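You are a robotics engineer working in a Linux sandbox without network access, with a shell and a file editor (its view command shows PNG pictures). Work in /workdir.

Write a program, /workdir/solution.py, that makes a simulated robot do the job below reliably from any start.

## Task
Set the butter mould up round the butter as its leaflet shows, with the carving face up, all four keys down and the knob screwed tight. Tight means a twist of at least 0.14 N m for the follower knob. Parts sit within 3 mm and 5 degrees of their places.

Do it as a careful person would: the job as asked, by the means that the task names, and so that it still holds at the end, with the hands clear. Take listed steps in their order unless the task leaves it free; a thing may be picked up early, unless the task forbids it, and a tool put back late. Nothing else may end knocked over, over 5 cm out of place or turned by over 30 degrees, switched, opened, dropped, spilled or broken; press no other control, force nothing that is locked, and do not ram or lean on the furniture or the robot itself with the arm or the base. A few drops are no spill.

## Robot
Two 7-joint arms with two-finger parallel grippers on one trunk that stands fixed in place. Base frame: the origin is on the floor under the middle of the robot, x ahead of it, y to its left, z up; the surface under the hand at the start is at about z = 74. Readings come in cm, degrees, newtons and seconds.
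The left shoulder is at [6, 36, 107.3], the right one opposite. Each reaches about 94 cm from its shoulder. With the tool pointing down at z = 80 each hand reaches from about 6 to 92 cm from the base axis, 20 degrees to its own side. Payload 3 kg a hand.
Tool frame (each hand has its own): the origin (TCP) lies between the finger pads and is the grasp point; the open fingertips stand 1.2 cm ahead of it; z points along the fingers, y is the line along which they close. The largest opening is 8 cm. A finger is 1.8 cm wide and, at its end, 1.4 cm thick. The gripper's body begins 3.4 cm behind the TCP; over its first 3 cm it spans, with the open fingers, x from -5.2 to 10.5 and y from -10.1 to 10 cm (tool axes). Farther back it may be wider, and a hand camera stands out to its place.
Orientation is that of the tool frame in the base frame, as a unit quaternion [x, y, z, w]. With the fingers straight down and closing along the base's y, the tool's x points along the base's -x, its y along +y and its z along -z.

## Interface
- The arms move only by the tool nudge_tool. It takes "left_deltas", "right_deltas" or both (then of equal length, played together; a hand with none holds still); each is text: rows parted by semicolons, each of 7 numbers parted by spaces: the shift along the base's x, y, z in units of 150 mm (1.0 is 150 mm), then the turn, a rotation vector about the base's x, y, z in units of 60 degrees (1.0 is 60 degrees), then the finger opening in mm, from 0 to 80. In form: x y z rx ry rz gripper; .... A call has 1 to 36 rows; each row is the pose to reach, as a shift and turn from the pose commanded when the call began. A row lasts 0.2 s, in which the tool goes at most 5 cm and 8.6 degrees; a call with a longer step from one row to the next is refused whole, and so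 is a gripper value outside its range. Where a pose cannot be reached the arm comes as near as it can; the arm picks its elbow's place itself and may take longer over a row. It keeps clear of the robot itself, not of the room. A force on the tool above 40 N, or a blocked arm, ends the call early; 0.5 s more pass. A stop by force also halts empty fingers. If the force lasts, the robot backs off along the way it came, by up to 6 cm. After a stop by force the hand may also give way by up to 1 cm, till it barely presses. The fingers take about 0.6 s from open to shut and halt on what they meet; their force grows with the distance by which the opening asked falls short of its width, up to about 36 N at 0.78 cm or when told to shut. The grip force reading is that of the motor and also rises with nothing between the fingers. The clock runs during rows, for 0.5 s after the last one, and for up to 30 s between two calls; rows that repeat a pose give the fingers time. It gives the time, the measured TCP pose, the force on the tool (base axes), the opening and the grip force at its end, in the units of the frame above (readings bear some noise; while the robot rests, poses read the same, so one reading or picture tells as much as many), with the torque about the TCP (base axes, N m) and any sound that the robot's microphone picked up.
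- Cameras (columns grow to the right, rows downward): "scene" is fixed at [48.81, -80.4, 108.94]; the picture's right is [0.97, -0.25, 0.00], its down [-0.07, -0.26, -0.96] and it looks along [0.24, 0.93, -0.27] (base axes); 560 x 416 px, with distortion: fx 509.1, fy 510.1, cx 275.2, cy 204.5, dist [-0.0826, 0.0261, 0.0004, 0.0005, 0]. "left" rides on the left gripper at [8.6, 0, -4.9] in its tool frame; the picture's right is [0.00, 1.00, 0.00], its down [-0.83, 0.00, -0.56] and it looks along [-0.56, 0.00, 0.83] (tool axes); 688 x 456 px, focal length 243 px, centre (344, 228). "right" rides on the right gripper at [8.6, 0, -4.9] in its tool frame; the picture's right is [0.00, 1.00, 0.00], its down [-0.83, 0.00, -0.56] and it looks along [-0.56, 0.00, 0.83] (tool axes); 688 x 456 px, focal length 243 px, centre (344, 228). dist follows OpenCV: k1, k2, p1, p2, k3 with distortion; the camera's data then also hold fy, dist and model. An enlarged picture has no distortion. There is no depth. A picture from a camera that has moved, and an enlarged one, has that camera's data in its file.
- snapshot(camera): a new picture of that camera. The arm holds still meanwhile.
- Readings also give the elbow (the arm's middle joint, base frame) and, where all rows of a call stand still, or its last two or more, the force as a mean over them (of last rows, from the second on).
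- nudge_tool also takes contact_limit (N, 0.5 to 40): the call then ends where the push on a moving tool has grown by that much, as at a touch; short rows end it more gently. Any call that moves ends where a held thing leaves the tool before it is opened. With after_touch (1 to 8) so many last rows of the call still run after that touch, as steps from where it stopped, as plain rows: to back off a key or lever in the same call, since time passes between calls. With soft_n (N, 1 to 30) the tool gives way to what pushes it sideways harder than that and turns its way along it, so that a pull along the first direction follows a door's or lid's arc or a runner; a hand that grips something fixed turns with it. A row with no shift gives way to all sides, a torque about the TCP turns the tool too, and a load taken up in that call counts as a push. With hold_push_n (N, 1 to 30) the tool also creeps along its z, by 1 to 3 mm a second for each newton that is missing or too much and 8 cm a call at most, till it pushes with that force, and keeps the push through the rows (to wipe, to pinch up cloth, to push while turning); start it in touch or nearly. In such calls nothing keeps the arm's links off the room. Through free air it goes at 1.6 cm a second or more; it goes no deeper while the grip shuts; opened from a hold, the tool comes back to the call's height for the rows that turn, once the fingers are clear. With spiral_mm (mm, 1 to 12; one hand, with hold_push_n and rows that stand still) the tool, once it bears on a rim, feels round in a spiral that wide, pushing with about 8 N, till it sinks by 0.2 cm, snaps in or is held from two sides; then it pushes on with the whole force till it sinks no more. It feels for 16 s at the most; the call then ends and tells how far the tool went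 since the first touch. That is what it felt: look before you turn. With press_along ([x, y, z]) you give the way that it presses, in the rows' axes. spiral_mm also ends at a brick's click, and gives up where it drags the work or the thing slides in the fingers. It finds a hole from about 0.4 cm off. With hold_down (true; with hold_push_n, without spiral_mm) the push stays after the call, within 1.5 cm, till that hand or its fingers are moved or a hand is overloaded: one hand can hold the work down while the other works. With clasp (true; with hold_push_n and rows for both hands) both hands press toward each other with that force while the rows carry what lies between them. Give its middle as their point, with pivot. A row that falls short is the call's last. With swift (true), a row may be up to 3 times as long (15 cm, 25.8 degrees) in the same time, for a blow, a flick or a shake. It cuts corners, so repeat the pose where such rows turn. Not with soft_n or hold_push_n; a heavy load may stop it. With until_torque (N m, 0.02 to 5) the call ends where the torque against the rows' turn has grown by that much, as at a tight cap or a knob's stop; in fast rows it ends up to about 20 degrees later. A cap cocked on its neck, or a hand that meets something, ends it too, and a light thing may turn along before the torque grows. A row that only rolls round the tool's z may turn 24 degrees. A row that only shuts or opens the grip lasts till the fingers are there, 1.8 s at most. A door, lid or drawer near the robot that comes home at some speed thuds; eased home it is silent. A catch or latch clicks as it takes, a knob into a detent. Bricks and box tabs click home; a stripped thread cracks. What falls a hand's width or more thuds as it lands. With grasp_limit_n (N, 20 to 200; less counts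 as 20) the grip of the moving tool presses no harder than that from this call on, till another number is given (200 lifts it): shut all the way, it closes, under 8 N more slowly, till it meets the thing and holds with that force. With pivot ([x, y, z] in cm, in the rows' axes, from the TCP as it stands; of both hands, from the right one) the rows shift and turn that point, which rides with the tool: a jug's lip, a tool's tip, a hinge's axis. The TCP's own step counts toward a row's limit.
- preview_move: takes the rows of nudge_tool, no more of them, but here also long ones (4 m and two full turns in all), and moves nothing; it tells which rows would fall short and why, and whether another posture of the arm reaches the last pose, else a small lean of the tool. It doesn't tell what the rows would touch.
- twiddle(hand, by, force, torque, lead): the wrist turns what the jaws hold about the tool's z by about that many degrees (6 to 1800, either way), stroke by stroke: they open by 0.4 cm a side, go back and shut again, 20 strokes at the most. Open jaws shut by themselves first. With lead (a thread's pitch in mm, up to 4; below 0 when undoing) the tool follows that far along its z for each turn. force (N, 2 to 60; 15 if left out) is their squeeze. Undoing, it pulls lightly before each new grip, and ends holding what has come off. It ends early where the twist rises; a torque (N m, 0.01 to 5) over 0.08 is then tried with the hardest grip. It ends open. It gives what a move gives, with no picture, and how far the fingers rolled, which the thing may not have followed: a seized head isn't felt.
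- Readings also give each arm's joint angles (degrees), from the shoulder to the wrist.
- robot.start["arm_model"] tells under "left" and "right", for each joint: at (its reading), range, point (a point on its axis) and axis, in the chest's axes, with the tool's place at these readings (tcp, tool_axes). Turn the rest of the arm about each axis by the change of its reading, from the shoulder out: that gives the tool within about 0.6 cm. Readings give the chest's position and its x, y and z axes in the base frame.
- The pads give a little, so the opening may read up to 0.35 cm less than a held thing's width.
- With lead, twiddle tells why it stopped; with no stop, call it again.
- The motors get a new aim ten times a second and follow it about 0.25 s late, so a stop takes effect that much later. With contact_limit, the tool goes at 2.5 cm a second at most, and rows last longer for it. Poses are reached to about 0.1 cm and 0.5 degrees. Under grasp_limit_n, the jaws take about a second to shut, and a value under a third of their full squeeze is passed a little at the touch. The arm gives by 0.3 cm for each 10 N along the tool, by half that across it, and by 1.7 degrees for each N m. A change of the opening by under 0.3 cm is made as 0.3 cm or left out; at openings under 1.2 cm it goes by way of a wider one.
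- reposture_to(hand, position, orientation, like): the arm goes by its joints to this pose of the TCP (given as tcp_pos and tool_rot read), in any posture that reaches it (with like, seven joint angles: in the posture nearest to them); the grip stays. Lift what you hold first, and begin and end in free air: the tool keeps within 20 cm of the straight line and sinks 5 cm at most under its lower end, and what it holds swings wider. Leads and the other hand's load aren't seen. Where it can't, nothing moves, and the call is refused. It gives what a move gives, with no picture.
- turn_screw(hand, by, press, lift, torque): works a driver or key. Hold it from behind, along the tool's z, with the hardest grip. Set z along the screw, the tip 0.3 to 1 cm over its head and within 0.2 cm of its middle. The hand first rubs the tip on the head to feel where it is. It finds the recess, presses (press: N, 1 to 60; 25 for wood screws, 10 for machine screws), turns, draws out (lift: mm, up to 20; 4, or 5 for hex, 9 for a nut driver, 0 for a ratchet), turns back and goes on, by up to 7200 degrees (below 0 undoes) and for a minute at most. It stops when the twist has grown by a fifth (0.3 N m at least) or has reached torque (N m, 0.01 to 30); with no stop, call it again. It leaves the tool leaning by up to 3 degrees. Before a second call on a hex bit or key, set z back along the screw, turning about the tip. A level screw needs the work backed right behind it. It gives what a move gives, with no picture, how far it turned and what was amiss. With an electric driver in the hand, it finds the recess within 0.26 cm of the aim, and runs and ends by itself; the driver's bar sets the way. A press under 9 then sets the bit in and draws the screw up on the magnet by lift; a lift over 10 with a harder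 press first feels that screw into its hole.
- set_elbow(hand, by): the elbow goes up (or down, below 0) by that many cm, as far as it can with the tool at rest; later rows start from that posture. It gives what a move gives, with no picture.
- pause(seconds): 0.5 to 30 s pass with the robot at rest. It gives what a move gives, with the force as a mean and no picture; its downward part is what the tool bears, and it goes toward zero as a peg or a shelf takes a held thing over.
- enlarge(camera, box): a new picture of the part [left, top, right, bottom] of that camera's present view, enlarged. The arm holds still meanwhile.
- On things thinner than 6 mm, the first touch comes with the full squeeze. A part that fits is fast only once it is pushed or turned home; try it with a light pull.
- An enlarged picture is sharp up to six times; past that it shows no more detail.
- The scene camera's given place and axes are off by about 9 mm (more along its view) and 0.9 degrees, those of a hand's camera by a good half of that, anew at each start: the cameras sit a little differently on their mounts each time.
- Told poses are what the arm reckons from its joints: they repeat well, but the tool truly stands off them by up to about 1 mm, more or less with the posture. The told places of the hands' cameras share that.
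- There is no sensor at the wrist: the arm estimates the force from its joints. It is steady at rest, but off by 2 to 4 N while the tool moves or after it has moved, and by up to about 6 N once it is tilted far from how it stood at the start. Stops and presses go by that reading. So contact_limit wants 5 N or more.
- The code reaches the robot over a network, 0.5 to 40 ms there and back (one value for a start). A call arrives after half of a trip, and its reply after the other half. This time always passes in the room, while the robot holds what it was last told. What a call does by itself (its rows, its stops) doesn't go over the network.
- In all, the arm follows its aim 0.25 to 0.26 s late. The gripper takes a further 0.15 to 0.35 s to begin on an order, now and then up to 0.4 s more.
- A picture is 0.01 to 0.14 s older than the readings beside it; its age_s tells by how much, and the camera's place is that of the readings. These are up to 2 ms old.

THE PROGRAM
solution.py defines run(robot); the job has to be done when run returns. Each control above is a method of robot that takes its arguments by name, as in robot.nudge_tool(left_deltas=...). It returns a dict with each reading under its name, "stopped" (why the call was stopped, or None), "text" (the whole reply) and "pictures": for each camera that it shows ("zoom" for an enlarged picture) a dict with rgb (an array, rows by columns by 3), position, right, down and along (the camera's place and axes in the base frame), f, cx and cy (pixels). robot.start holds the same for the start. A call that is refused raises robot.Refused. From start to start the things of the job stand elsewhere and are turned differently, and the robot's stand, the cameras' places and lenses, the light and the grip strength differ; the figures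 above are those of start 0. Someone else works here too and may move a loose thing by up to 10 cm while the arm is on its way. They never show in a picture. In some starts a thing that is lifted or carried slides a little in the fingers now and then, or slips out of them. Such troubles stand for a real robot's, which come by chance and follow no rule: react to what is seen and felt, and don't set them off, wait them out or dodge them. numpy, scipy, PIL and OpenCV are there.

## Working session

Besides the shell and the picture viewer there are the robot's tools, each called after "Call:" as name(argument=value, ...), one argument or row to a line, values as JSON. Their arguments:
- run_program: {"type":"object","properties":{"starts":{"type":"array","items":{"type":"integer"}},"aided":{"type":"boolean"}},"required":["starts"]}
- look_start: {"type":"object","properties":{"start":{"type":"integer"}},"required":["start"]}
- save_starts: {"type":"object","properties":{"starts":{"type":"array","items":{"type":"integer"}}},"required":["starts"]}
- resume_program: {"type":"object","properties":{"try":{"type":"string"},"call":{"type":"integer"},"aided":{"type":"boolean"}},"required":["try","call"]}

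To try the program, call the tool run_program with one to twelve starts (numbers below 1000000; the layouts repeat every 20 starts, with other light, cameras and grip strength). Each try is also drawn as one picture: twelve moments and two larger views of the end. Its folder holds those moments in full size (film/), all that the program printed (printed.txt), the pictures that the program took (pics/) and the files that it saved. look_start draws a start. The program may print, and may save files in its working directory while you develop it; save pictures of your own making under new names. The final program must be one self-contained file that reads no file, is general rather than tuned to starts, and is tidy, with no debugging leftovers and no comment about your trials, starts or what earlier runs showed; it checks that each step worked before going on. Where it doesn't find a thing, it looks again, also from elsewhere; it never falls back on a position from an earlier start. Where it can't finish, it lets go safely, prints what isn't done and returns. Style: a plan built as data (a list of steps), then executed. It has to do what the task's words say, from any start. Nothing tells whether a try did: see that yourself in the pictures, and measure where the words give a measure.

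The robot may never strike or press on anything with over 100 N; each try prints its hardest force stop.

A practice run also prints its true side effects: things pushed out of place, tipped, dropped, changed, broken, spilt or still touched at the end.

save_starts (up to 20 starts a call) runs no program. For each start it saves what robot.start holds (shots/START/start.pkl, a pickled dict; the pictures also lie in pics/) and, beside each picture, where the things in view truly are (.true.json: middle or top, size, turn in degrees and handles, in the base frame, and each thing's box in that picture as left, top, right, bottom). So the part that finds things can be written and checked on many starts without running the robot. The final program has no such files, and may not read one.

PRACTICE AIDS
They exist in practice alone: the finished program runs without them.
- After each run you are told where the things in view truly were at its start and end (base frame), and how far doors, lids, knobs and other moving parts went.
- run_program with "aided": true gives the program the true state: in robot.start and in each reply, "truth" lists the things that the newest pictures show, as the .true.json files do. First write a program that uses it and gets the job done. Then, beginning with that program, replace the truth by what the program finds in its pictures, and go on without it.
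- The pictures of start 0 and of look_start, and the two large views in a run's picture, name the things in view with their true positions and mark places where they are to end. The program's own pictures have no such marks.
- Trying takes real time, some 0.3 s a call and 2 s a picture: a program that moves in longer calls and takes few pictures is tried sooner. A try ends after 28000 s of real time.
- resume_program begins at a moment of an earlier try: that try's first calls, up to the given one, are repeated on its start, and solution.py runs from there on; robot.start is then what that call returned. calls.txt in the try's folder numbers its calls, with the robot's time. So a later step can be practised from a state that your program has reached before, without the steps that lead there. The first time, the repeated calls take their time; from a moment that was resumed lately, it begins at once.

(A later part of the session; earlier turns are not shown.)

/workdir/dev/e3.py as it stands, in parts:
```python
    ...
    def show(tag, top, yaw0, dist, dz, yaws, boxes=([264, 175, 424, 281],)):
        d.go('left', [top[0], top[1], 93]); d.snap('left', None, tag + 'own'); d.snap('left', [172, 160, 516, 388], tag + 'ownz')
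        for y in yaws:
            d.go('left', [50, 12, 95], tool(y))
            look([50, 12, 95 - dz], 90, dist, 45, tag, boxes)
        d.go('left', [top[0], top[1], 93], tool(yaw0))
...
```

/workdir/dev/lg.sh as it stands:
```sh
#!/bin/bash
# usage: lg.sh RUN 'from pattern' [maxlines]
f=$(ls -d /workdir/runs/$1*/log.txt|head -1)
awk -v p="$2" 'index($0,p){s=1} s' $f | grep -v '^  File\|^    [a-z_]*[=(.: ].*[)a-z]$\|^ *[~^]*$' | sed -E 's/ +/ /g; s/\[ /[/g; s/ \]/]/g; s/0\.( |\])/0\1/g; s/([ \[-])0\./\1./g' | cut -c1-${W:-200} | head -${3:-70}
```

View /workdir/v/show.png

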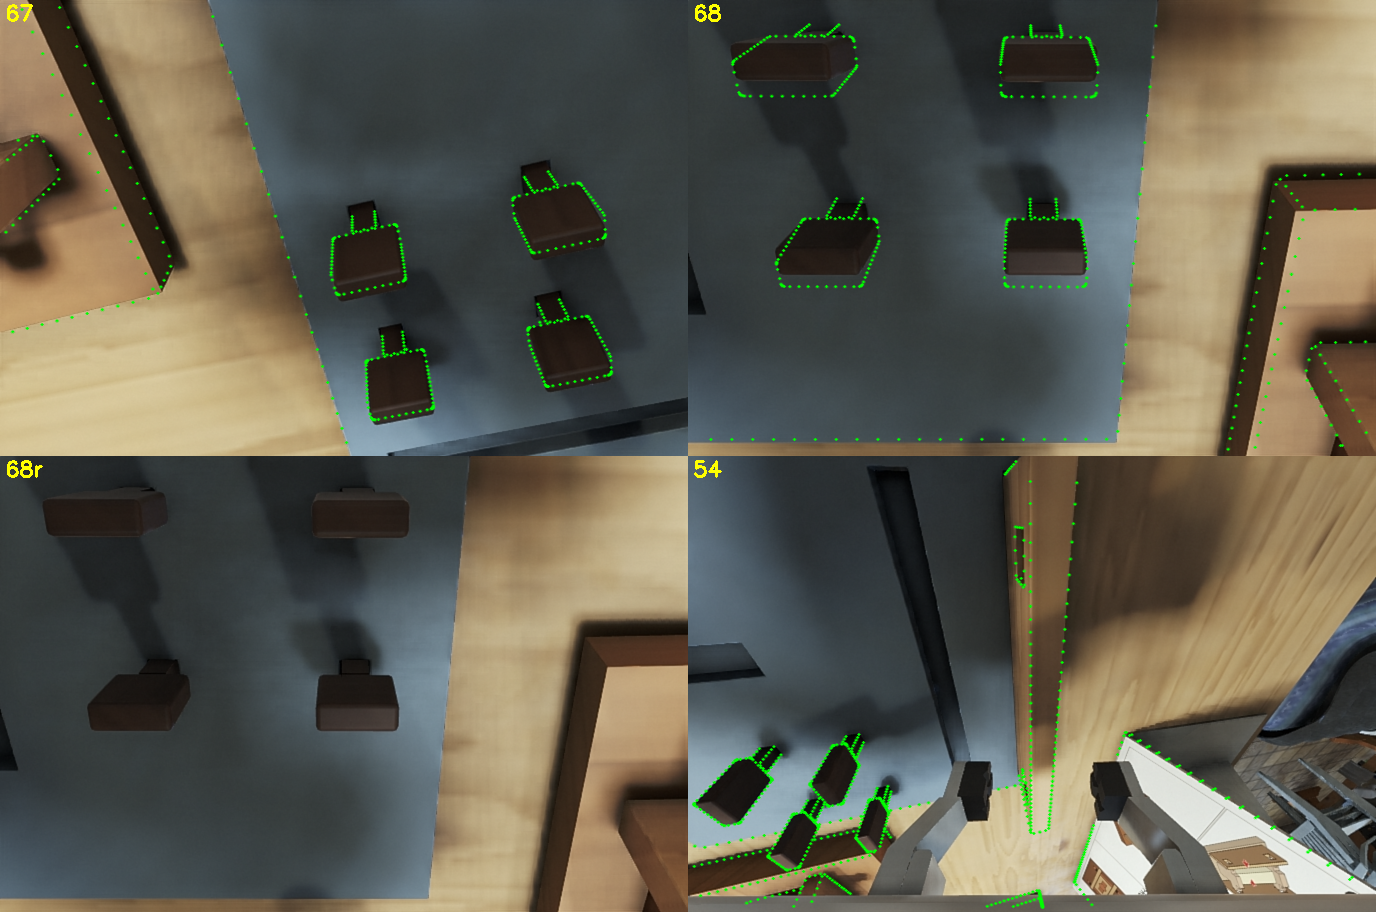

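```bash
cd /workdir; grep -n "grasp_limit_n\W*20\b" runs/044_start62*/calls.txt | head -3 | cut -c1-300; for r in 62 69 72 74; do W=200 dev/lg.sh 044_start$r 'fit_part butter' 40 | grep -i 'choose_pick\|grip\|measure_hold' | head -9; echo; done
```

```text
 choose_pick butter@[88.08 -25.27 76.75]/91/t16 [None,None] JNone (11s)
 choose_pick butter@[79.83 -25.46 77.39]/91/t0 [right,G(p[0 0 2.3] z[0 0 -1.] y[0 1. 0] w5.4 r0 o8.0)] J[66.43 .05 49.77 -83.] 
 grip right 8.00 gap 7.96 N .0 
 grip right 8.00 gap 8.00 N .0 
 grip right 8.00 gap 7.96 N .0 
 grip right 8.00 gap 8.00 N .1 
 grip_gently right 5.08 gap 5.12 N 6.2 
 measure_hold v42 tcp[.05 .02 2.36] lean[.01 -0 -1.] but 67/84 true[-.05 .07 -.04] 
 measure_hold v43 tcp[.05 .02 2.36] lean[0 -0 -1.] but 68/84 true[-.12 .02 -0] 

 choose_pick butter@[87.87 -20.02 77.42]/172/t0 [right,G(p[1.09 0 2.79] z[-.17 0 -.98] y[0 1. 0] w5.4 r0 o8.0)] J[71.07 3.91 52.12 -157.95] 
 grip right 8.00 gap 7.97 N .1 
 grip right 8.00 gap 7.94 N .1 
 grip right 8.00 gap 8.00 N .2 
 grip right 8.00 gap 8.00 N .0 
 grip right 8.00 gap 8.00 N .0 
 grip_gently right 4.98 gap 4.86 N 4.0 
 measure_hold v44 tcp[1.04 .01 3.17] lean[-.17 .02 -.98] but 52/54 true[-.17 .08 .26] 
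 measure_hold v45 tcp[1.05 .01 3.26] lean[-.19 .01 -.98] but 48/50 true[-.16 .08 .23] 

 choose_pick butter@[87.82 -33.02 77.41]/106/t0 [right,G(p[0 0 2.3] z[0 0 -1.] y[0 1. 0] w5.4 r8 o8.0)] J[71.04 2.38 53.23 -105.33] 
 choose_pick butter@[79.8 -36.64 76.99]/106/t8 [right,G(p[0 0 2.3] z[0 0 -1.] y[0 1. 0] w5.4 r0 o8.0)] J[65.94 10.19 49.49 -114.48] 
 grip_gently right 5.21 gap 5.21 N 5.3 
 measure_hold v40 tcp[.01 .01 2.37] lean[-0 .01 -1.] but 62/79 true[-.11 .08 -.09] 
 measure_hold v41 tcp[.01 .01 2.43] lean[-0 0 -1.] but 65/84 true[-.03 .07 -.01] 
 measure_hold v42 tcp[-.01 0 2.42] lean[-0 .01 -1.] but 46/62 true[-.08 .13 -.05] 
 measure_hold v43 tcp[.01 0 2.43] lean[-.01 .01 -1.] but 42/57 true[-.05 .04 -.07] 
 grip right 6.30 gap 6.28 N .0 
 choose_pick side@[83.04 28.68 78.05]/-85/t0 [left,G(p[0 0 5.55] z[0 0 -1.] y[0 1. 0] w1.4 r0 o4.0)] J[68.78 .02 57.04 -79.61] 

 choose_pick butter@[90.35 -32.35 77.45]/139/t1 [right,G(p[1. 0 2.3] z[-.34 0 -.94] y[0 -1. 0] w5.4 r0 o8.0)] J[71.14 18.92 47.38 56.94] 
 grip right 8.00 gap 8.00 N .0 
 grip_gently right 5.21 gap 5.17 N 5.5 
 measure_hold v38 tcp[.98 -.03 2.32] lean[-.34 -.01 -.94] but 33/37 true[.11 -.11 -.1] 
 measure_hold v39 tcp[.98 -.04 2.35] lean[-.34 -0 -.94] but 33/37 true[-.02 -.12 .03] 
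 measure_hold v40 tcp[.98 -.04 2.35] lean[-.34 -0 -.94] sol 25/27 end 68/85 pla 78/81 true[.01 -.04 -.05] 
 measure_hold v41 tcp[.98 -.04 2.35] lean[-.34 -0 -.94] sol 25/27 end 68/85 pla 78/81 true[.01 -.11 -.02] 
 grip right 6.30 gap 6.28 N .1 
 choose_pick side@[83.44 30.26 78.03]/-89/t0 [left,G(p[0 0 5.55] z[0 0 -1.] y[0 1. 0] w1.4 r0 o4.0)] J[69.08 .02 57.88 -85.02] 
```

```bash
cd /workdir && ls -t v/*.py dev/*.py | head -8; cat runs/042*/solution.py | head -60; ls runs | tail -30 | tr '\n' ' '; grep -n -i "grasp_limit" runs/044_start62*/calls.txt | sed -n 1,12p | cut -c1-220;  grep -n -i "grasp_limit" runs/044_start69*/calls.txt | sed -n 1,12p | cut -c1-220
```

```text
dev/final.py
dev/hooks.py
dev/feas.py
dev/surv.py
dev/ed.py
dev/resume.py
dev/vt.py
dev/x3.py
import time, random
def run(robot):
    f=open('log.txt','w'); x=0
    def g(o,dx=0,dz=0,**k): return robot.nudge_tool(right_deltas="%f 0 %f 0 0 0 %.2f"%(dx/15,dz/15,o*10),**k)
    for i in range(80):
        g(6.5); d=random.uniform(0.03,0.1)*(-1 if x>0 else 1); x+=d; g(6.5,d,0)
        a=g(5.42); r=g(5.42-(0.16,0.19,0.22)[i%3])
        p=robot.pause(seconds=1); F=p['right_grip_force']
        print('%.1f'%F if i>8 else '%.2f>%.2f/%.1f'%(a['right_finger_gap'],p['right_finger_gap'],F),end=' ',file=f,flush=True)
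        if F>12 or r['stopped'] or F<0.5 and p['right_finger_gap']<5.27: print(r['right_finger_gap'],p['right_finger_gap'],file=f); break
    g(7)
019_start52 019_start54 020_start41 021_start41 022_start41 023_start41 024_start41 025_start41 026_start41 027_start41 028_start41 029_start42 030_start42 031_start42 032_start41 033_start41 034_start41 035_start41 036_start41 037_start41 038_start41 039_start41 040_start41 041_start41 042_start41 043_start41 044_start62 044_start69 044_start72 044_start74 
```

```bash
cd /workdir && head -3 runs/044_start62*/calls.txt | cut -c1-200; grep -n "pause" runs/044_start62*/calls.txt | head -8 | cut -c1-120; grep -n "pause" runs/044_start69*/calls.txt | head -8| cut -c1-120; n=$(grep -n "pause" runs/044_start69*/calls.txt | head -1 | cut -d: -f1); sed -n "$((n-4)),$((n+4))p" runs/044_start69*/calls.txt | cut -c1-160; cat runs/038*/solution.py | head -30; ls runs/038*/; for r in 035 036 037 038 039 040 041; do echo $r; head -c 300 runs/$r*/log.txt runs/$r*/printed.txt 2>/dev/null | head -8; done
```

```text
1 2.3 s nudge_tool
2 4.1 s nudge_tool
3 4.1 s snapshot
124:124 269.4 s pause
128:128 275.6 s pause
132:132 282.0 s pause
136:136 288.2 s pause
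140:140 294.4 s pause
131:131 267.8 s pause
135:135 273.9 s pause
139:139 279.9 s pause
143:143 286.0 s pause
147:147 292.0 s pause
151:151 298.3 s pause
127 260.4 s snapshot
128 262.9 s nudge_tool
129 263.6 s nudge_tool
130 264.8 s nudge_tool
131 267.8 s pause
132 268.9 s nudge_tool
133 269.6 s nudge_tool
134 270.9 s nudge_tool
135 273.9 s pause
def run(robot):
    f=open('log.txt','w')
    def g(o,dz=0,**k): return robot.nudge_tool(right_deltas="0 0 %f 0 0 0 %.2f"%(dz/15,o*10),**k)
    for i in range(110):
        g(8.0,grasp_limit_n=20); t=g(8.0,0.5)['t']
        r=g(5.11,-0.5)
        p=robot.pause(seconds=2)
        print('%.1f:%.1f>%.2f/%.1f'%(r['t']-t,r['right_finger_gap'],p['right_finger_gap'],p['right_grip_force']),end=' ',file=f,flush=True)
        if not 1<p['right_grip_force']<12: break
    g(7)
calls.txt
film
film.png
log.txt
printed.txt
solution.py
035
==> runs/035_start41/log.txt <==
1.3:5.95/0.0>5.14/5.4 1.2:5.98/0.1>5.18/3.8 1.3:5.49/0.1>5.18/4.2 1.2:5.63/0.1>5.18/3.8 1.3:5.49/0.0>5.18/4.1 1.2:5.49/0.0>5.18/3.9 1.3:5.98/0.0>5.18/4.3 1.2:5.63/0.1>5.18/4.1 1.3:5.49/0.0>5.18/3.7 1.2:5.84/0.0>5.18/3.9 1.3:5.98/0.0>5.18/4.3 1.2:5.49/0.1>5.21/3.9 1.3:6.02/0.0>5.21/3.6 1.2:5.49/0.0>5
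==> runs/035_start41/printed.txt <==
036
==> runs/036_start41/log.txt <==
[80.01, -29.62, 77.61] [-0.705, 0.709, 0.0, -0.004] 7.94
5.14/0.0/F1 5.14/0.0/F3 5.14/0.0/F8 5.14/0.1/F12 5.14/0.3/F13 5.14/0.0/F18 5.14/0.0/F18 5.14/0.1/F22 5.18/0.7/F25 5.18/0.5/F25 up 5.18/0.3/F4 [[80.1, -29.5, 76.7]]

==> runs/036_start41/printed.txt <==
037
==> runs/037_start41/log.txt <==
1.3:6.0>5.25/3.0 [[80.0, -29.5, 78.7]]
1.2:6.0>5.14/5.4 1.2:5.5>5.14/5.4 1.3:6.0>5.14/5.4 1.2:5.5>5.14/5.6 1.3:5.6>5.21/2.9 1.2:5.5>5.14/5.6 1.2:5.5>5.18/4.4 1.2:5.5>5.14/5.8 1.2:5.5>5.14/4.7 1.2:5.5>5.25/2.4 1.3:6.0>5.14/5.1 1.2:5.5>5.21/3.2 1.3:5.5>5.14/5.0 1.2:6.0>5.14/5.5 1.2:6.0>5.14/5.2 1.2:5.
==> runs/037_start41/printed.txt <==
038
==> runs/038_start41/log.txt <==
1.2:5.5>5.14/5.7 1.3:6.0>5.14/5.7 1.2:5.7>5.14/6.2 1.2:5.5>5.14/6.5 1.2:5.5>5.14/5.8 1.2:5.7>5.14/6.0 1.2:6.0>5.08/0.0 
==> runs/038_start41/printed.txt <==
039
==> runs/039_start41/log.txt <==
5.5>5.11/6.6 6.0>5.14/6.3 5.7>5.11/6.2 5.5>5.14/6.4 5.5>5.14/5.9 5.7>5.11/6.6 6.0>5.11/6.6 5.5>5.11/6.3 5.6>5.18/4.8 5.6>5.04/0.0 
==> runs/039_start41/printed.txt <==
040
==> runs/040_start41/log.txt <==
5.14 0 5.46/0.8 5.14/5.8 5.14/5.6 5.14/5.1 
5.14 1 5.25/4.0 5.11/0.0 5.11/0.0 5.11/0.1 
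  find 4.84 4.87/1.1
4.72 2 4.20/19.6 4.69/0.0 4.69/0.1 4.69/0.1 *
  find 4.42 4.44/2.2
4.33 3 4.34/5.6 4.34/5.4 4.34/5.0 4.34/5.4 
4.33 0 4.51/6.3 4.34/5.9 4.34/6.0 4.34/6.1 
041
==> runs/041_start41/log.txt <==
3.1 2.5 [77.4] 3.0 2.5 [77.4] 2.8 5.1 3.1 2.8 3.2 4.9 2.5 3.0 2.4 3.0 3.4 2.9 2.1 3.1 2.7 3.0 2.7 1.9 3.4 2.2 2.8 2.7 2.9 1.7 2.1 2.8 3.3 2.4 2.9 2.7 2.4 2.6 2.5 2.4 5.0 2.8 2.1 3.2 2.4 3.1 2.2 2.7 2.5 3.0 3.0 2.5 2.7 2.7 3.1 2.4 2.7 2.8 2.4 3.3 4.7 2.8 3.6 5.3 3.0 2.2 3.3 1.9 2.7 2.4 2.7 4.8 2.5 3.
==> runs/041_start41/printed.txt <==
```

```bash
cd /workdir && cat > solution.py <<'E'
import time
def run(robot):
    f=open('log.txt','w')
    def g(o,dz=0,**k): return robot.nudge_tool(right_deltas="0 0 %f 0 0 0 %.2f"%(dz/15,o*10),**k)
    for asked in (5.4,5.3,5.25,5.205,5.18):
      print('\n',asked,end=': ',file=f)
      for i in range(2 if asked>5.21 else 25):
        g(8.0); t=g(8.0,0.5,grasp_limit_n=20)['t']
        r=g(asked,-0.5)
        time.sleep(2)
        p=robot.pause(seconds=0.5)
        print('%.1f>%.2f/%.1f'%(r['right_finger_gap'],p['right_finger_gap'],p['right_grip_force']),end=' ',file=f,flush=True)
        if asked<5.21 and not 1<p['right_grip_force']<12: break
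    g(7)
E
```

```text
(no output)
```

Call:
resume_program(
  try="044_start69",
  call=128,
)

```text
start 69: the program ran to its end; ended at 324 s after 41 calls; force stops 0; side effects: bm butter broken; picture: runs/045_start69/film.png
truly, at the start (base frame, cm): mould sole middle [76.8, -2.7, 75.4], turned -91.0 degrees; mould end middle [71.3, 36.7, 78.5], turned -94.0 degrees; mould side middle [82.7, 26.9, 78.0], turned -94.0 degrees; mould end middle [70.9, 30.7, 78.5], turned -94.0 degrees; mould side middle [88.1, 26.5, 78.0], turned -94.0 degrees; mould key middle [75.9, 23.8, 77.2], turned -94.0 degrees; mould key middle [75.5, 17.8, 77.2], turned -94.0 degrees; mould key middle [70.9, 24.2, 77.2], turned -94.0 degrees; mould key middle [70.5, 18.2, 77.2], turned -94.0 degrees; carved print plate middle [76.9, -34.5, 75.8], turned -102.0 degrees; butter block middle [87.7, -20.0, 77.4], turned -8.0 degrees; mould follower middle [59.1, -24.9, 76.5], turned 54.0 degrees; follower knob middle [64.7, 25.3, 77.6], turned -79.0 degrees; mould parts board middle [75.9, -26.6, 74.6], turned -92.0 degrees; mould rack middle [76.2, 27.3, 74.9], turned -94.0 degrees; striped shirt middle [77.2, 54.6, 77.0], its own corners (two of the hem, then the upper outer ends) [[78.3, 51.4, 74.9], [79.0, 54.0, 74.1], [85.8, 60.4, 74.1], [67.2, 51.8, 74.2]], the middle of its top edge [75.5, 58.9, 74.2], 21% lying open
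truly, at the end (base frame, cm): mould sole middle [64.7, -0.4, 75.4], turned -91.0 degrees; mould end middle [64.8, 7.4, 79.5], turned 89.0 degrees; mould side middle [82.7, 26.9, 78.0], turned -94.0 degrees; mould end middle [64.5, -8.3, 79.5], turned 89.0 degrees; mould side middle [88.1, 26.5, 78.0], turned -94.0 degrees; mould key middle [75.9, 23.8, 77.2], turned -94.0 degrees; mould key middle [75.5, 17.8, 77.2], turned -94.0 degrees; mould key middle [70.9, 24.2, 77.2], turned -94.0 degrees; mould key middle [70.5, 18.2, 77.2], turned -94.0 degrees; butter block middle [87.8, -20.0, 77.4], turned -8.0 degrees; mould follower middle [59.1, -24.9, 76.5], turned 54.0 degrees; follower knob middle [64.9, 25.3, 77.6], turned -18.0 degrees; mould parts board middle [75.9, -26.6, 74.6], turned -92.0 degrees; mould leaflet middle [109.8, -2.1, 87.3], turned -90.0 degrees; striped shirt middle [77.2, 54.6, 77.0], its own corners (two of the hem, then the upper outer ends) [[78.3, 51.4, 74.9], [79.0, 54.0, 74.1], [85.8, 60.4, 74.1], [67.2, 51.8, 74.2]], the middle of its top edge [75.5, 58.9, 74.2], 21% lying open; mould rack middle [76.2, 27.3, 74.9], turned -94.0 degrees
```

Call:
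resume_program(
  try="044_start62",
  call=121,
)

```text
start 62: the program ran to its end; ended at 470 s after 133 calls; force stops 0; side effects: bm butter broken; picture: runs/046_start62/film.png
truly, at the start (base frame, cm): mould sole middle [74.1, -0.3, 75.4], turned -100.0 degrees; mould end middle [66.6, 37.2, 78.5], turned -92.0 degrees; mould side middle [78.3, 27.8, 78.0], turned -92.0 degrees; mould end middle [66.4, 31.2, 78.5], turned -92.0 degrees; mould side middle [83.8, 27.6, 78.0], turned -92.0 degrees; mould key middle [71.6, 24.5, 77.2], turned -92.0 degrees; mould key middle [71.5, 18.5, 77.2], turned -92.0 degrees; mould key middle [66.6, 24.7, 77.2], turned -92.0 degrees; mould key middle [66.5, 18.7, 77.2], turned -92.0 degrees; carved print plate middle [69.1, -35.7, 75.8], turned -27.0 degrees; butter block middle [87.9, -25.2, 76.8], turned 91.0 degrees; mould follower middle [52.5, -29.9, 76.4], turned -11.0 degrees; follower knob middle [59.7, 19.0, 77.6], turned -74.0 degrees; mould rack middle [71.8, 28.0, 74.9], turned -92.0 degrees; mould parts board middle [71.4, -27.5, 74.6], turned -88.0 degrees; striped shirt middle [72.1, 54.6, 77.0], its own corners (two of the hem, then the upper outer ends) [[73.3, 51.4, 74.9], [74.0, 54.0, 74.1], [80.8, 60.4, 74.1], [62.2, 51.9, 74.2]], the middle of its top edge [70.5, 59.0, 74.2], 21% lying open
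truly, at the end (base frame, cm): mould sole middle [64.0, -0.4, 75.4], turned -101.0 degrees; mould end middle [65.4, 7.3, 79.5], turned 80.0 degrees; mould side middle [78.3, 27.8, 78.0], turned -92.0 degrees; mould end middle [62.5, -8.2, 79.5], turned 79.0 degrees; mould side middle [83.8, 27.6, 78.0], turned -92.0 degrees; mould key middle [71.6, 24.5, 77.2], turned -92.0 degrees; mould key middle [71.5, 18.5, 77.2], turned -92.0 degrees; mould key middle [66.7, 24.7, 77.2], turned -92.0 degrees; mould key middle [66.5, 18.7, 77.2], turned -92.0 degrees; carved print plate middle [64.0, -0.5, 77.1], turned -100.0 degrees; butter block middle [79.7, -25.4, 77.4], turned 91.0 degrees; mould follower middle [52.5, -29.9, 76.4], turned -11.0 degrees; follower knob middle [60.0, 19.1, 77.6], turned -12.0 degrees; mould parts board middle [71.4, -27.5, 74.6], turned -89.0 degrees; mould leaflet middle [101.5, -6.1, 87.3], turned -90.0 degrees; striped shirt middle [72.1, 54.6, 77.0], its own corners (two of the hem, then the upper outer ends) [[73.3, 51.4, 74.9], [74.0, 54.0, 74.1], [80.8, 60.4, 74.1], [62.2, 51.9, 74.2]], the middle of its top edge [70.5, 59.0, 74.2], 21% lying open
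```

```bash
cd /workdir && cat runs/045*/log.txt; echo; cat runs/046*/log.txt
```

```text
 5.4: 5.6>5.31/1.2 5.6>5.34/1.3 
 5.3: 5.3>5.18/4.4 5.3>5.34/1.4 
 5.25: 5.3>5.28/1.8 5.4>5.18/4.1 
 5.205: 6.2>5.25/2.4 5.5>5.18/4.4 5.3>5.18/0.1 
 5.18: 5.2>5.18/0.1 

 5.4: 5.5>5.50/0.0 5.5>5.50/0.1 
 5.3: 5.5>5.26/2.4 5.5>5.46/0.0 
 5.25: 6.0>5.22/3.2 5.5>5.26/2.3 
 5.205: 5.4>5.24/3.1 5.8>5.22/2.9 5.5>5.12/6.2 5.5>5.26/2.7 6.0>5.22/2.8 6.0>5.26/2.5 6.0>5.22/3.1 6.0>5.26/2.8 5.5>5.22/3.3 5.6>5.26/2.5 6.0>5.22/2.9 5.2>5.16/5.3 5.5>5.22/3.7 5.5>5.26/2.0 6.0>5.22/2.9 5.5>5.26/2.4 5.5>5.24/2.8 5.5>5.26/1.9 6.0>5.22/3.0 5.4>5.26/2.3 5.5>5.22/3.0 5.5>5.26/2.5 5.5>5.24/2.7 5.5>5.26/2.0 5.5>5.22/3.3 
 5.18: 6.0>5.14/5.7 5.5>5.16/0.1 
```

```bash
cd /workdir; for r in 042 043; do echo "== $r"; tail -n +3 runs/$r*/solution.py | head -12; head -c 700 runs/$r*/log.txt; echo; done; for r in 020 021 022 023 024 025 026 027 028 032 033 034; do echo "== $r $(grep -o 'g([^)]*)' runs/$r*/solution.py | tail -n +2 | tr '\n' ' ' | cut -c1-200)"; head -c 260 runs/$r*/log.txt | tr '\n' '|'; echo; done
```

```text
== 042
    f=open('log.txt','w'); x=0
    def g(o,dx=0,dz=0,**k): return robot.nudge_tool(right_deltas="%f 0 %f 0 0 0 %.2f"%(dx/15,dz/15,o*10),**k)
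    for i in range(80):
        g(6.5); d=random.uniform(0.03,0.1)*(-1 if x>0 else 1); x+=d; g(6.5,d,0)
        a=g(5.42); r=g(5.42-(0.16,0.19,0.22)[i%3])
        p=robot.pause(seconds=1); F=p['right_grip_force']
        print('%.1f'%F if i>8 else '%.2f>%.2f/%.1f'%(a['right_finger_gap'],p['right_finger_gap'],F),end=' ',file=f,flush=True)
        if F>12 or r['stopped'] or F<0.5 and p['right_finger_gap']<5.27: print(r['right_finger_gap'],p['right_finger_gap'],file=f); break
    g(7)
5.46>5.25/3.2 5.42>5.21/3.2 5.42>5.21/3.1 5.21 5.21

== 043
    f=open('log.txt','w'); x=0
    def g(o,dx=0,dz=0,n=1,**k): return robot.nudge_tool(right_deltas="; ".join("%f 0 %f 0 0 0 %.2f"%(dx/15*(i+1)/n,dz/15*(i+1)/n,o*10) for i in range(n)),**k)
    def z(): return [t['centre'][2] for t in robot.snapshot(camera='right')['truth'] if 'butter block' in t['name']]
    tests=0
    for i in range(130):
        a=5.2 if i<80 else 5.16
        if i==80: print('|',file=f)
        g(8.0,grasp_limit_n=20); d=random.uniform(0.03,0.1)*(-1 if x>0 else 1); x+=d; g(8.0,d,0.5)
        r=g(a,0,-0.5); time.sleep(2)
        p=robot.pause(seconds=0.5); F=p['right_grip_force']
        print('%.1f'%F,end=' ',file=f,flush=True)
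        if not 0.7<F<12: print(r['right_finger_gap'],p['right_finger_gap'],file=f); break
3.1 (3.0 [79.0] ) 5.7 3.4 (3.2 [79.2] ) 5.0 3.7 (3.8 [79.1] ) 5.2 5.4 3.5 (3.2 [79.1] ) 5.7 5.3 5.6 5.4 5.1 5.3 5.3 5.0 4.7 5.7 5.4 3.6 (2.8 [79.0] ) 5.2 5.9 5.6 5.1 5.1 5.3 4.7 5.0 5.3 2.9 (2.9 [79.2] ) 5.8 5.3 5.3 5.3 5.0 5.4 5.6 5.7 5.1 5.4 5.0 5.8 4.5 3.4 5.4 2.9 5.5 5.1 5.1 5.2 5.5 5.3 5.1 2.8 5.1 5.6 5.1 5.5 4.9 5.4 5.3 5.7 3.2 5.6 5.9 5.3 5.6 3.1 5.2 3.2 5.0 3.2 5.0 5.7 5.4 3.2 5.2 5.4 5.6 3.5 |
5.7 5.6 3.5 3.8 3.2 3.5 5.4 0.0 5.98 5.18

== 020 g(5.65 if k<3 else 6.5) g(o) g(o,5) g(6.5) g(5.0) g(4.7) 
5.3 5.28/1.3(1.2)>5.28/2.3 4.69/13.7(1.2)>5.28/0.1 5.28/0.1(1.2)>5.28/0.1 5.28/0.0(1.0)>5.28/0.0 5.28/0.1(1.1)>5.28/0.1|5.25 5.28/0.0(1.0)>5.28/0.1 5.28/0.1(1.1)>5.28/0.0 5.28/0.1(1.1)>5.28/0.1 5.28/0.0(1.1)>5.28/0.1 5.28/0.0(1.1)>5.28/0.1|5.2 5.18/0.1(1.1)>5.
== 021 g(w+wide) g(w-under) 
w 5.13 2.4 0.3 5.18/4.5(1.2) 5.18/4.4(1.1) 5.18/3.7(1.3) 5.14/5.9(1.1) 5.14/6.0(1.3) 5.14/6.3(1.1) 5.14/5.1(1.1) 4.51/15.7(1.3) pause 5.08/0.1 4.72/3.9(1.3) 4.83/1.4(1.2) 4.83/0.0(1.8) 4.83/0.1(1.1)|w 5.13 2.4 0.12 5.00/0.1(1.2) 5.00/0.0(0.9) 5.00/0.1(1.1) 5.0
== 022 g(8) 
['stopped', 'text', 'every row is in reach', 'pictures'] every row is in reach|['stopped', 'text', 'taken', 'pictures']|
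== 023 g(6.2) g(o) g(7) 
(5.36, 5.06) 0.1/5.3 0.0/0.1 TRIGGER 1 [(5.39, 0.0, 243.8, None), (5.11, 0.1, 245.1, None)]|
== 024 g(w+0.6) g(w) g(w+0.6) g(w) g(w-0.3,grasp_limit_n=20) g(w+0.6,w+0.3,w,w-0.3,grasp_limit_n=200) g(w-0.3,dz=0.12*(-1) g(w-0.3) g(w-0.3) g(w+1.0) g(7) 
limit 7.4 6.2 4.9 0.0 TRIGGER 3 (5.08, 0.0, 248.4, 'stopped in row 1 (right hand): the held thing left the tool; the commanded pose is now the measured one') w 4.6464705882352995|ramp 4.4 4.3 4.4 3.9 6.7 6.6 6.2 6.1 6.4 6.5 6.4 6.8 6.1 6.1 6.4 6.5 6.5 6.2 6.0 
== 025 g(w+0.6) g(w) g(w+0.6) g(w) g(w+0.6,w+0.3,w,w-0.3) g(w+0.53,w+0.23,w-0.07,w-0.37) g(w+0.05,w-0.25) g(w+1.0) g(7) 
ramp 7 8 8 7 16 TRIGGER 4 (4.51, 16.1) 1.4 dt 1.4 w 4.9464705882352975|touch 20 TRIGGER 0 (4.09, 20.3) 1.9 dt 1.9 w 4.0729411764705965|
== 026 g(w+0.6) g(w) g(w+0.6) g(w) g(7.0) g(o) g(7) g(7) 
5.28 [(0.0, 1), (1.5, 4), (2.0, 1), (4.0, 4), (4.5, 4), (5.0, 1)] TRIGGER 14 (5.28, 0.1, 272.9, None)|
== 027 g(w+0.6) g(w) g(w+0.6) g(w) g(7.0) g(o) g(o-0.3) g(7) g(7) 
(5.34,) [[(0.0, 15)], []] (5.28, 0.0) lift (5.28, 0.0, 0.9, None) (5.28, 0.0, 0.7, None)|(5.315,) [[(0.0, 14)], []] TRIGGER 13 0 (5.28, 0.0, 326.1, None)|
== 028 g(7.0) g(7) 
['t: 245.4', 'right_tcp_pos: [80.07, -29.66, 77.69]', 'right_tool_rot: [-0.667, 0.745, 0.0, -0.002]', 'right_ft_force: [0.3, -1.1, 1.3]', 'right_mean force: [0.42, -1.2, 1.34]', 'right_wrist_torque: [0.13, -0.04, 0.12]', 'right_finger_gap: 6.65', 'right_grip_f
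== 032 g(7.8) g(o) g(7) 
1.1/5.08/8.6 1.7/5.04/10.0 1.4/5.04/10.8 1.5/4.90/12.6 1.3/5.00/7.4 1.4/4.93/0.1 (4.93, 0.1, -0.2, None) (4.93, 0.0, 1.6, None)|
== 033 g(7.5) g(5.5) g(5.1) g(7) 
4.3>0.5>0.0 (5.56, 4.3, 241.7, None) (5.11, 0.5, 243.3, 'stopped in row 1 (right hand): the held thing left the tool; the commanded pose is now the measured one') (5.11, 0.0, 244.5, None)|(5.11, 0.0, 0.4, None) (5.11, 0.0, 1.7, None)|
== 034 g(4.83) g(7) 
(4.3, 17.8, 240.0, 'stopped in row 1 (right hand): the held thing left the tool; the commanded pose is now the measured one')|4.79 0.0|4.79 0.1|4.79 0.0|{'centre': [80.1, -29.6, 77.4], 'size': [13.0, 5.4, 4.2], 'yaw': -90.0, 'tilt': 0, 'foot_top_z': [75.3, 79.
```

```bash
cd /workdir && cat > solution.py <<'E'
import time, pickle, numpy as np
def run(robot):
    f=open('log.txt','w')
    def g(o,dz=0,**k): return robot.nudge_tool(right_deltas="0 0 %f 0 0 0 %.2f"%(dz/15,o*10),**k)
    def rd(r): return '%.2f/%.1f'%(r['right_finger_gap'],r['right_grip_force'])
    g(8,3,grasp_limit_n=20); g(8,3)
    for name in ('move20','only20','move200','only200'):
      print('\n'+name,file=f)
      for i in range(8):
        lim=20 if name.endswith('20') else 200
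        g(8.0); t=g(8.0,0.5,grasp_limit_n=lim)['t']
        if name.startswith('move'): r=g(5.205,-0.5)
        else: t=g(8,-0.5)['t']; r=g(5.205)
        print(' %.2fs'%(r['t']-t),rd(r),*[rd(robot.pause(seconds=0.5)) for _ in range(4)],file=f,flush=True)
    g(8,-3,grasp_limit_n=20); g(8,-3)
    print('butter',file=f); out=[]
    for i in range(6):
        g(8.0); t=g(8.0,0.5,grasp_limit_n=20)['t']
        r=g(5.205 if i<3 else 5.15,-0.5); seq=[]
        for k in range(24):
            p=robot.enlarge(camera='right',box=[380,310,500,390]); z=p['pictures']['zoom']
            seq.append((time.process_time(),z.get('age_s'),p['text'][:200],np.array(z['rgb'])[::2,::2])); time.sleep(0.05)
        e=robot.pause(seconds=0.5)
        print(' %.2fs'%(r['t']-t),rd(r),'%.2fs'%(e['t']-t),rd(e),file=f,flush=True); out.append(seq)
        if e['right_grip_force']<0.6: break
    pickle.dump(out,open('seq.pkl','wb'))
    g(7)
E
```

```text
(no output)
```

Call:
resume_program(
  try="044_start62",
  call=121,
)

```text
start 62: the program ran to its end; ended at 559 s after 413 calls; force stops 0; side effects: none; picture: runs/047_start62/film.png
truly, at the start (base frame, cm): mould sole middle [74.1, -0.3, 75.4], turned -100.0 degrees; mould end middle [66.6, 37.2, 78.5], turned -92.0 degrees; mould side middle [78.3, 27.8, 78.0], turned -92.0 degrees; mould end middle [66.4, 31.2, 78.5], turned -92.0 degrees; mould side middle [83.8, 27.6, 78.0], turned -92.0 degrees; mould key middle [71.6, 24.5, 77.2], turned -92.0 degrees; mould key middle [71.5, 18.5, 77.2], turned -92.0 degrees; mould key middle [66.6, 24.7, 77.2], turned -92.0 degrees; mould key middle [66.5, 18.7, 77.2], turned -92.0 degrees; carved print plate middle [69.1, -35.7, 75.8], turned -27.0 degrees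; butter block middle [87.9, -25.2, 76.8], turned 91.0 degrees; mould follower middle [52.5, -29.9, 76.4], turned -11.0 degrees; follower knob middle [59.7, 19.0, 77.6], turned -74.0 degrees; mould rack middle [71.8, 28.0, 74.9], turned -92.0 degrees; mould parts board middle [71.4, -27.5, 74.6], turned -88.0 degrees; striped shirt middle [72.1, 54.6, 77.0], its own corners (two of the hem, then the upper outer ends) [[73.3, 51.4, 74.9], [74.0, 54.0, 74.1], [80.8, 60.4, 74.1], [62.2, 51.9, 74.2]], the middle of its top edge [70.5, 59.0, 74.2], 21% lying open
truly, at the end (base frame, cm): mould sole middle [64.0, -0.4, 75.4], turned -101.0 degrees; mould end middle [65.4, 7.3, 79.5], turned 80.0 degrees; mould side middle [78.3, 27.8, 78.0], turned -92.0 degrees; mould end middle [62.5, -8.2, 79.5], turned 79.0 degrees; mould side middle [83.8, 27.6, 78.0], turned -92.0 degrees; mould key middle [71.6, 24.5, 77.2], turned -92.0 degrees; mould key middle [71.5, 18.5, 77.2], turned -92.0 degrees; mould key middle [66.7, 24.7, 77.2], turned -92.0 degrees; mould key middle [66.5, 18.7, 77.2], turned -92.0 degrees; carved print plate middle [64.0, -0.5, 77.1], turned -100.0 degrees; butter block middle [79.7, -25.4, 77.4], turned 91.0 degrees; mould follower middle [52.5, -29.9, 76.4], turned -11.0 degrees; follower knob middle [60.0, 19.1, 77.6], turned -12.0 degrees; mould parts board middle [71.4, -27.5, 74.6], turned -88.0 degrees; mould leaflet middle [101.5, -6.1, 87.3], turned -90.0 degrees; striped shirt middle [72.1, 54.6, 77.0], its own corners (two of the hem, then the upper outer ends) [[73.3, 51.4, 74.9], [74.0, 54.0, 74.1], [80.8, 60.4, 74.1], [62.2, 51.9, 74.2]], the middle of its top edge [70.5, 59.0, 74.2], 21% lying open
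```

```bash
cd /workdir && cat runs/047*/log.txt
```

```text
move20
 1.30s 5.50/0.0 5.20/0.0 5.20/0.0 5.20/0.0 5.20/0.1
 1.30s 5.50/0.1 5.20/0.1 5.20/0.0 5.20/0.0 5.20/0.0
 1.30s 5.50/0.1 5.20/0.1 5.20/0.1 5.20/0.1 5.20/0.0
 1.30s 6.00/0.1 5.20/0.1 5.20/0.0 5.20/0.2 5.20/0.1
 1.30s 5.52/0.1 5.22/0.0 5.22/0.1 5.22/0.1 5.22/0.0
 1.30s 6.00/0.1 5.20/0.0 5.20/0.0 5.20/0.0 5.20/0.0
 1.30s 6.00/0.0 5.20/0.1 5.20/0.0 5.20/0.2 5.20/0.1
 1.30s 6.00/0.0 5.20/0.1 5.20/0.0 5.20/0.2 5.20/0.0

only20
 1.90s 5.20/0.1 5.20/0.2 5.20/0.0 5.20/0.1 5.20/0.1
 1.80s 5.22/0.1 5.22/0.0 5.22/0.1 5.22/0.1 5.22/0.1
 1.80s 5.20/0.1 5.20/0.1 5.20/0.0 5.20/0.0 5.20/0.0
 1.90s 5.20/0.0 5.20/0.1 5.20/0.1 5.20/0.0 5.20/0.0
 2.00s 5.20/0.1 5.20/0.0 5.20/0.0 5.20/0.0 5.20/0.0
 1.70s 5.20/0.1 5.20/0.2 5.20/0.1 5.20/0.1 5.20/0.0
 1.70s 5.20/0.0 5.20/0.1 5.20/0.1 5.20/0.1 5.20/0.1
 2.00s 5.20/0.1 5.20/0.1 5.20/0.0 5.20/0.0 5.20/0.1

move200
 1.30s 5.20/0.0 5.20/0.1 5.20/0.1 5.20/0.1 5.20/0.0
 1.30s 5.20/0.1 5.20/0.1 5.20/0.0 5.20/0.0 5.20/0.1
 1.30s 5.20/0.0 5.20/0.1 5.20/0.1 5.20/0.0 5.20/0.1
 1.30s 5.20/0.0 5.20/0.1 5.20/0.0 5.20/0.0 5.20/0.0
 1.30s 5.20/0.0 5.20/0.1 5.20/0.1 5.20/0.0 5.20/0.1
 1.30s 5.20/0.2 5.20/0.3 5.20/0.1 5.20/0.0 5.20/0.1
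 1.30s 5.20/0.1 5.20/0.0 5.20/0.1 5.20/0.1 5.20/0.0
 1.30s 5.20/0.1 5.20/0.0 5.20/0.0 5.20/0.1 5.20/0.0

only200
 1.10s 5.20/0.0 5.20/0.0 5.20/0.0 5.20/0.1 5.20/0.1
 1.20s 5.20/0.0 5.20/0.0 5.20/0.0 5.20/0.2 5.20/0.1
 1.10s 5.20/0.1 5.20/0.1 5.20/0.1 5.20/0.0 5.20/0.0
 1.20s 5.20/0.1 5.20/0.1 5.20/0.0 5.20/0.0 5.20/0.1
 1.10s 5.20/0.1 5.20/0.1 5.20/0.0 5.20/0.1 5.20/0.0
 1.10s 5.20/0.1 5.20/0.1 5.20/0.0 5.20/0.0 5.20/0.0
 1.20s 5.20/0.2 5.20/0.0 5.20/0.0 5.20/0.1 5.20/0.0
 1.10s 5.20/0.1 5.20/0.1 5.20/0.1 5.20/0.1 5.20/0.1
butter
 1.30s 5.48/0.0 4.70s 5.24/2.2
 1.30s 5.44/0.1 4.70s 5.22/2.7
 1.30s 6.00/0.0 4.80s 5.26/2.1
 1.20s 5.48/0.0 4.70s 5.14/5.0
 1.20s 5.38/7.3 4.70s 5.14/5.6
 1.30s 5.48/0.1 4.70s 5.16/5.1
```

```bash
cd /workdir && python3 - <<'E'
import pickle,numpy as np,cv2,glob
out=pickle.load(open(glob.glob('runs/047*/seq.pkl')[0],'rb'))
print(out[0][0][:3], out[0][0][3].shape)
cv2.imwrite('v/show.png',np.vstack([np.hstack([s[k][3][...,::-1] for k in (0,3,6,23)]) for s in out[2:5]]))
E
```

```text
(0.452129446, 0.018, '5.70 times; it has an f, cx and cy of its own') (228, 344, 3)
```

View /workdir/v/show.png

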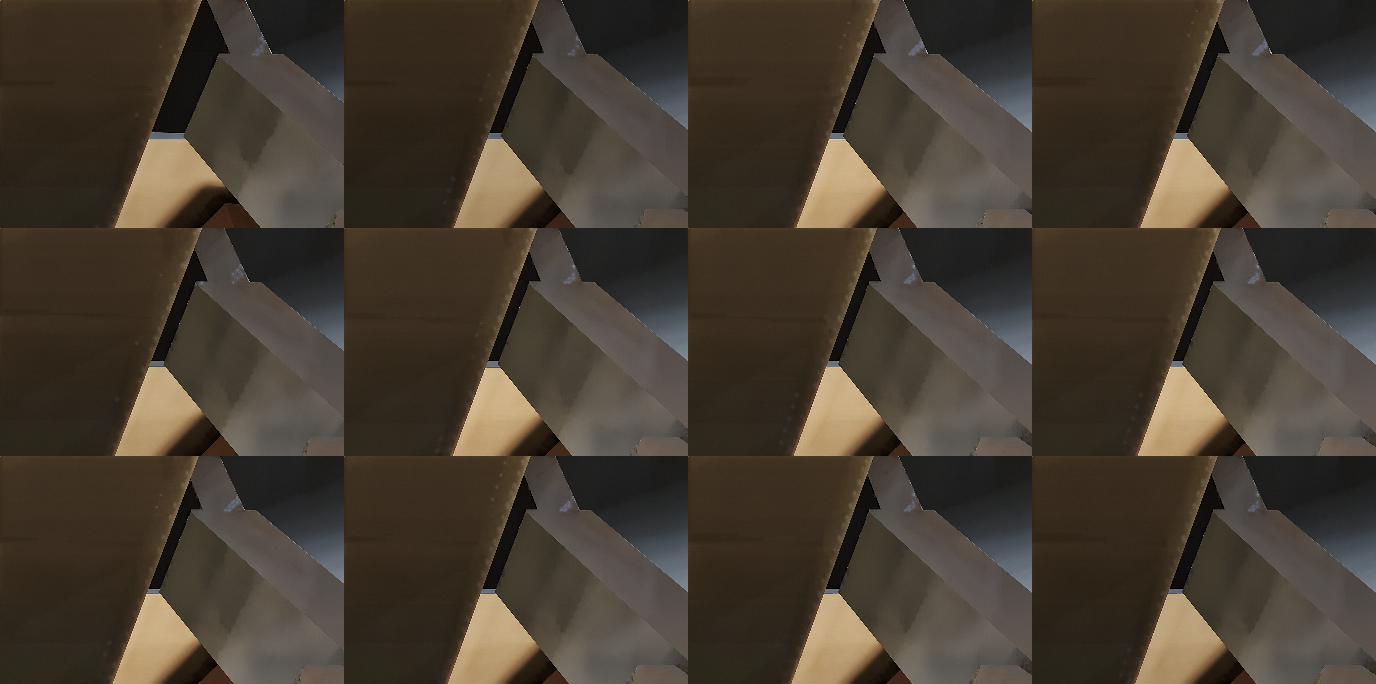

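```bash
cd /workdir && cat > /tmp/traj.py <<'E'
import pickle,numpy as np,cv2,glob,sys
out=pickle.load(open(glob.glob('runs/%s*/seq.pkl'%sys.argv[1])[0],'rb'))
def edge(im):
    g=im[145:175].astype(float).mean(2); xs=[]
    for row in g:
        d=-np.gradient(cv2.GaussianBlur(row[None],(0,0),1.0)[0]); k=d[120:260].argmax()+120
        xs.append((d[k-2:k+3]*np.arange(k-2,k+3)).sum()/d[k-2:k+3].sum())
    return np.mean(xs)
ref=edge(out[0][-1][3]); sc=(edge(out[2][0][3])-edge(out[2][-1][3]))/0.75
print(sc)
for s in out: print(' '.join('%.2f'%(5.24+(edge(f[3])-ref)/sc) for f in s))
E
python3 /tmp/traj.py 047
```

```text
39.11819093884723
5.48 5.48 5.32 5.25 5.24 5.24 5.24 5.24 5.24 5.24 5.24 5.24 5.24 5.24 5.24 5.24 5.24 5.24 5.24 5.24 5.24 5.24 5.24 5.24
5.44 5.44 5.44 5.44 5.44 5.44 5.44 5.36 5.26 5.22 5.21 5.21 5.21 5.21 5.21 5.21 5.21 5.21 5.21 5.21 5.21 5.21 5.21 5.21
5.99 5.49 5.49 5.30 5.25 5.24 5.24 5.24 5.24 5.24 5.24 5.24 5.24 5.24 5.24 5.24 5.24 5.24 5.24 5.24 5.24 5.24 5.24 5.24
5.47 5.36 5.27 5.22 5.14 5.12 5.13 5.12 5.12 5.12 5.12 5.12 5.12 5.12 5.12 5.12 5.12 5.12 5.12 5.12 5.12 5.12 5.12 5.12
5.35 5.27 5.21 5.14 5.13 5.13 5.12 5.12 5.12 5.12 5.12 5.12 5.12 5.12 5.12 5.12 5.12 5.12 5.12 5.12 5.12 5.12 5.12 5.12
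5.49 5.49 5.33 5.26 5.18 5.13 5.13 5.13 5.13 5.13 5.13 5.13 5.13 5.13 5.13 5.13 5.13 5.13 5.13 5.13 5.13 5.13 5.13 5.13
```

```bash
cd /workdir && cat > solution.py <<'E'
import time, random, numpy as np
from scipy.spatial.transform import Rotation as Ro
def run(robot):
    f=open('log.txt','w'); y=Ro.from_quat(robot.start['right_tool_rot']).as_matrix()[:,1]; x=0; w=0
    def g(o,dy=0,dz=0,dw=0,**k): return robot.nudge_tool(right_deltas="%f %f %f 0 0 %f %.2f"%(dy*y[0]/15,dy*y[1]/15,dz/15,dw/60,o*10),**k)
    for a in (5.33,5.30,5.27,5.24,5.21,5.18):
      print('\n',a,end=': ',file=f)
      for i in range(30):
        g(6.5,grasp_limit_n=20); d=random.uniform(0.03,0.12)*(-1 if x>0 else 1); x+=d; e=random.uniform(0,1.5)*(-1 if w>0 else 1); w+=e; g(6.5,d,0.2,e)
        s=g(a+0.31); r=g(a,0,-0.2); time.sleep(1.5)
        p=robot.pause(seconds=0.5); F=p['right_grip_force']
        print('%.1f'%F if i>2 else '%.2f>%.2f>%.2f/%.1f(%.1fs)'%(s['right_finger_gap'],r['right_finger_gap'],p['right_finger_gap'],F,r['t']-s['t']),end=' ',file=f,flush=True)
        if F>12 or F<0.4 and p['right_finger_gap']<5.33 and a<5.32: print('BREAK',s['right_finger_gap'],r['right_finger_gap'],r['right_grip_force'],p['right_finger_gap'],file=f); g(7); return
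    g(7)
E
```

```text
(no output)
```

Call:
resume_program(
  try="044_start69",
  call=128,
)

```text
start 69: the program ran to its end; ended at 731 s after 356 calls; force stops 0; side effects: none; picture: runs/048_start69/film.png
truly, at the start (base frame, cm): mould sole middle [76.8, -2.7, 75.4], turned -91.0 degrees; mould end middle [71.3, 36.7, 78.5], turned -94.0 degrees; mould side middle [82.7, 26.9, 78.0], turned -94.0 degrees; mould end middle [70.9, 30.7, 78.5], turned -94.0 degrees; mould side middle [88.1, 26.5, 78.0], turned -94.0 degrees; mould key middle [75.9, 23.8, 77.2], turned -94.0 degrees; mould key middle [75.5, 17.8, 77.2], turned -94.0 degrees; mould key middle [70.9, 24.2, 77.2], turned -94.0 degrees; mould key middle [70.5, 18.2, 77.2], turned -94.0 degrees; carved print plate middle [76.9, -34.5, 75.8], turned -102.0 degrees; butter block middle [87.7, -20.0, 77.4], turned -8.0 degrees; mould follower middle [59.1, -24.9, 76.5], turned 54.0 degrees; follower knob middle [64.7, 25.3, 77.6], turned -79.0 degrees; mould parts board middle [75.9, -26.6, 74.6], turned -92.0 degrees; mould rack middle [76.2, 27.3, 74.9], turned -94.0 degrees; striped shirt middle [77.2, 54.6, 77.0], its own corners (two of the hem, then the upper outer ends) [[78.3, 51.4, 74.9], [79.0, 54.0, 74.1], [85.8, 60.4, 74.1], [67.2, 51.8, 74.2]], the middle of its top edge [75.5, 58.9, 74.2], 21% lying open
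truly, at the end (base frame, cm): mould sole middle [64.7, -0.4, 75.4], turned -91.0 degrees; mould end middle [64.8, 7.4, 79.5], turned 89.0 degrees; mould side middle [82.7, 26.9, 78.0], turned -94.0 degrees; mould end middle [64.5, -8.3, 79.5], turned 89.0 degrees; mould side middle [88.1, 26.5, 78.0], turned -94.0 degrees; mould key middle [75.9, 23.8, 77.2], turned -94.0 degrees; mould key middle [75.5, 17.8, 77.2], turned -94.0 degrees; mould key middle [70.9, 24.2, 77.2], turned -94.0 degrees; mould key middle [70.5, 18.2, 77.2], turned -94.0 degrees; carved print plate middle [64.7, -0.5, 77.1], turned -91.0 degrees; butter block middle [89.4, -20.2, 77.4], turned -8.0 degrees; mould follower middle [59.0, -24.8, 76.5], turned 55.0 degrees; follower knob middle [64.9, 25.3, 77.6], turned -18.0 degrees; mould parts board middle [75.9, -26.6, 74.6], turned -92.0 degrees; mould leaflet middle [109.8, -2.1, 87.3], turned -90.0 degrees; striped shirt middle [77.2, 54.6, 77.0], its own corners (two of the hem, then the upper outer ends) [[78.3, 51.4, 74.9], [79.0, 54.0, 74.1], [85.8, 60.4, 74.1], [67.2, 51.8, 74.2]], the middle of its top edge [75.5, 58.9, 74.2], 21% lying open
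```

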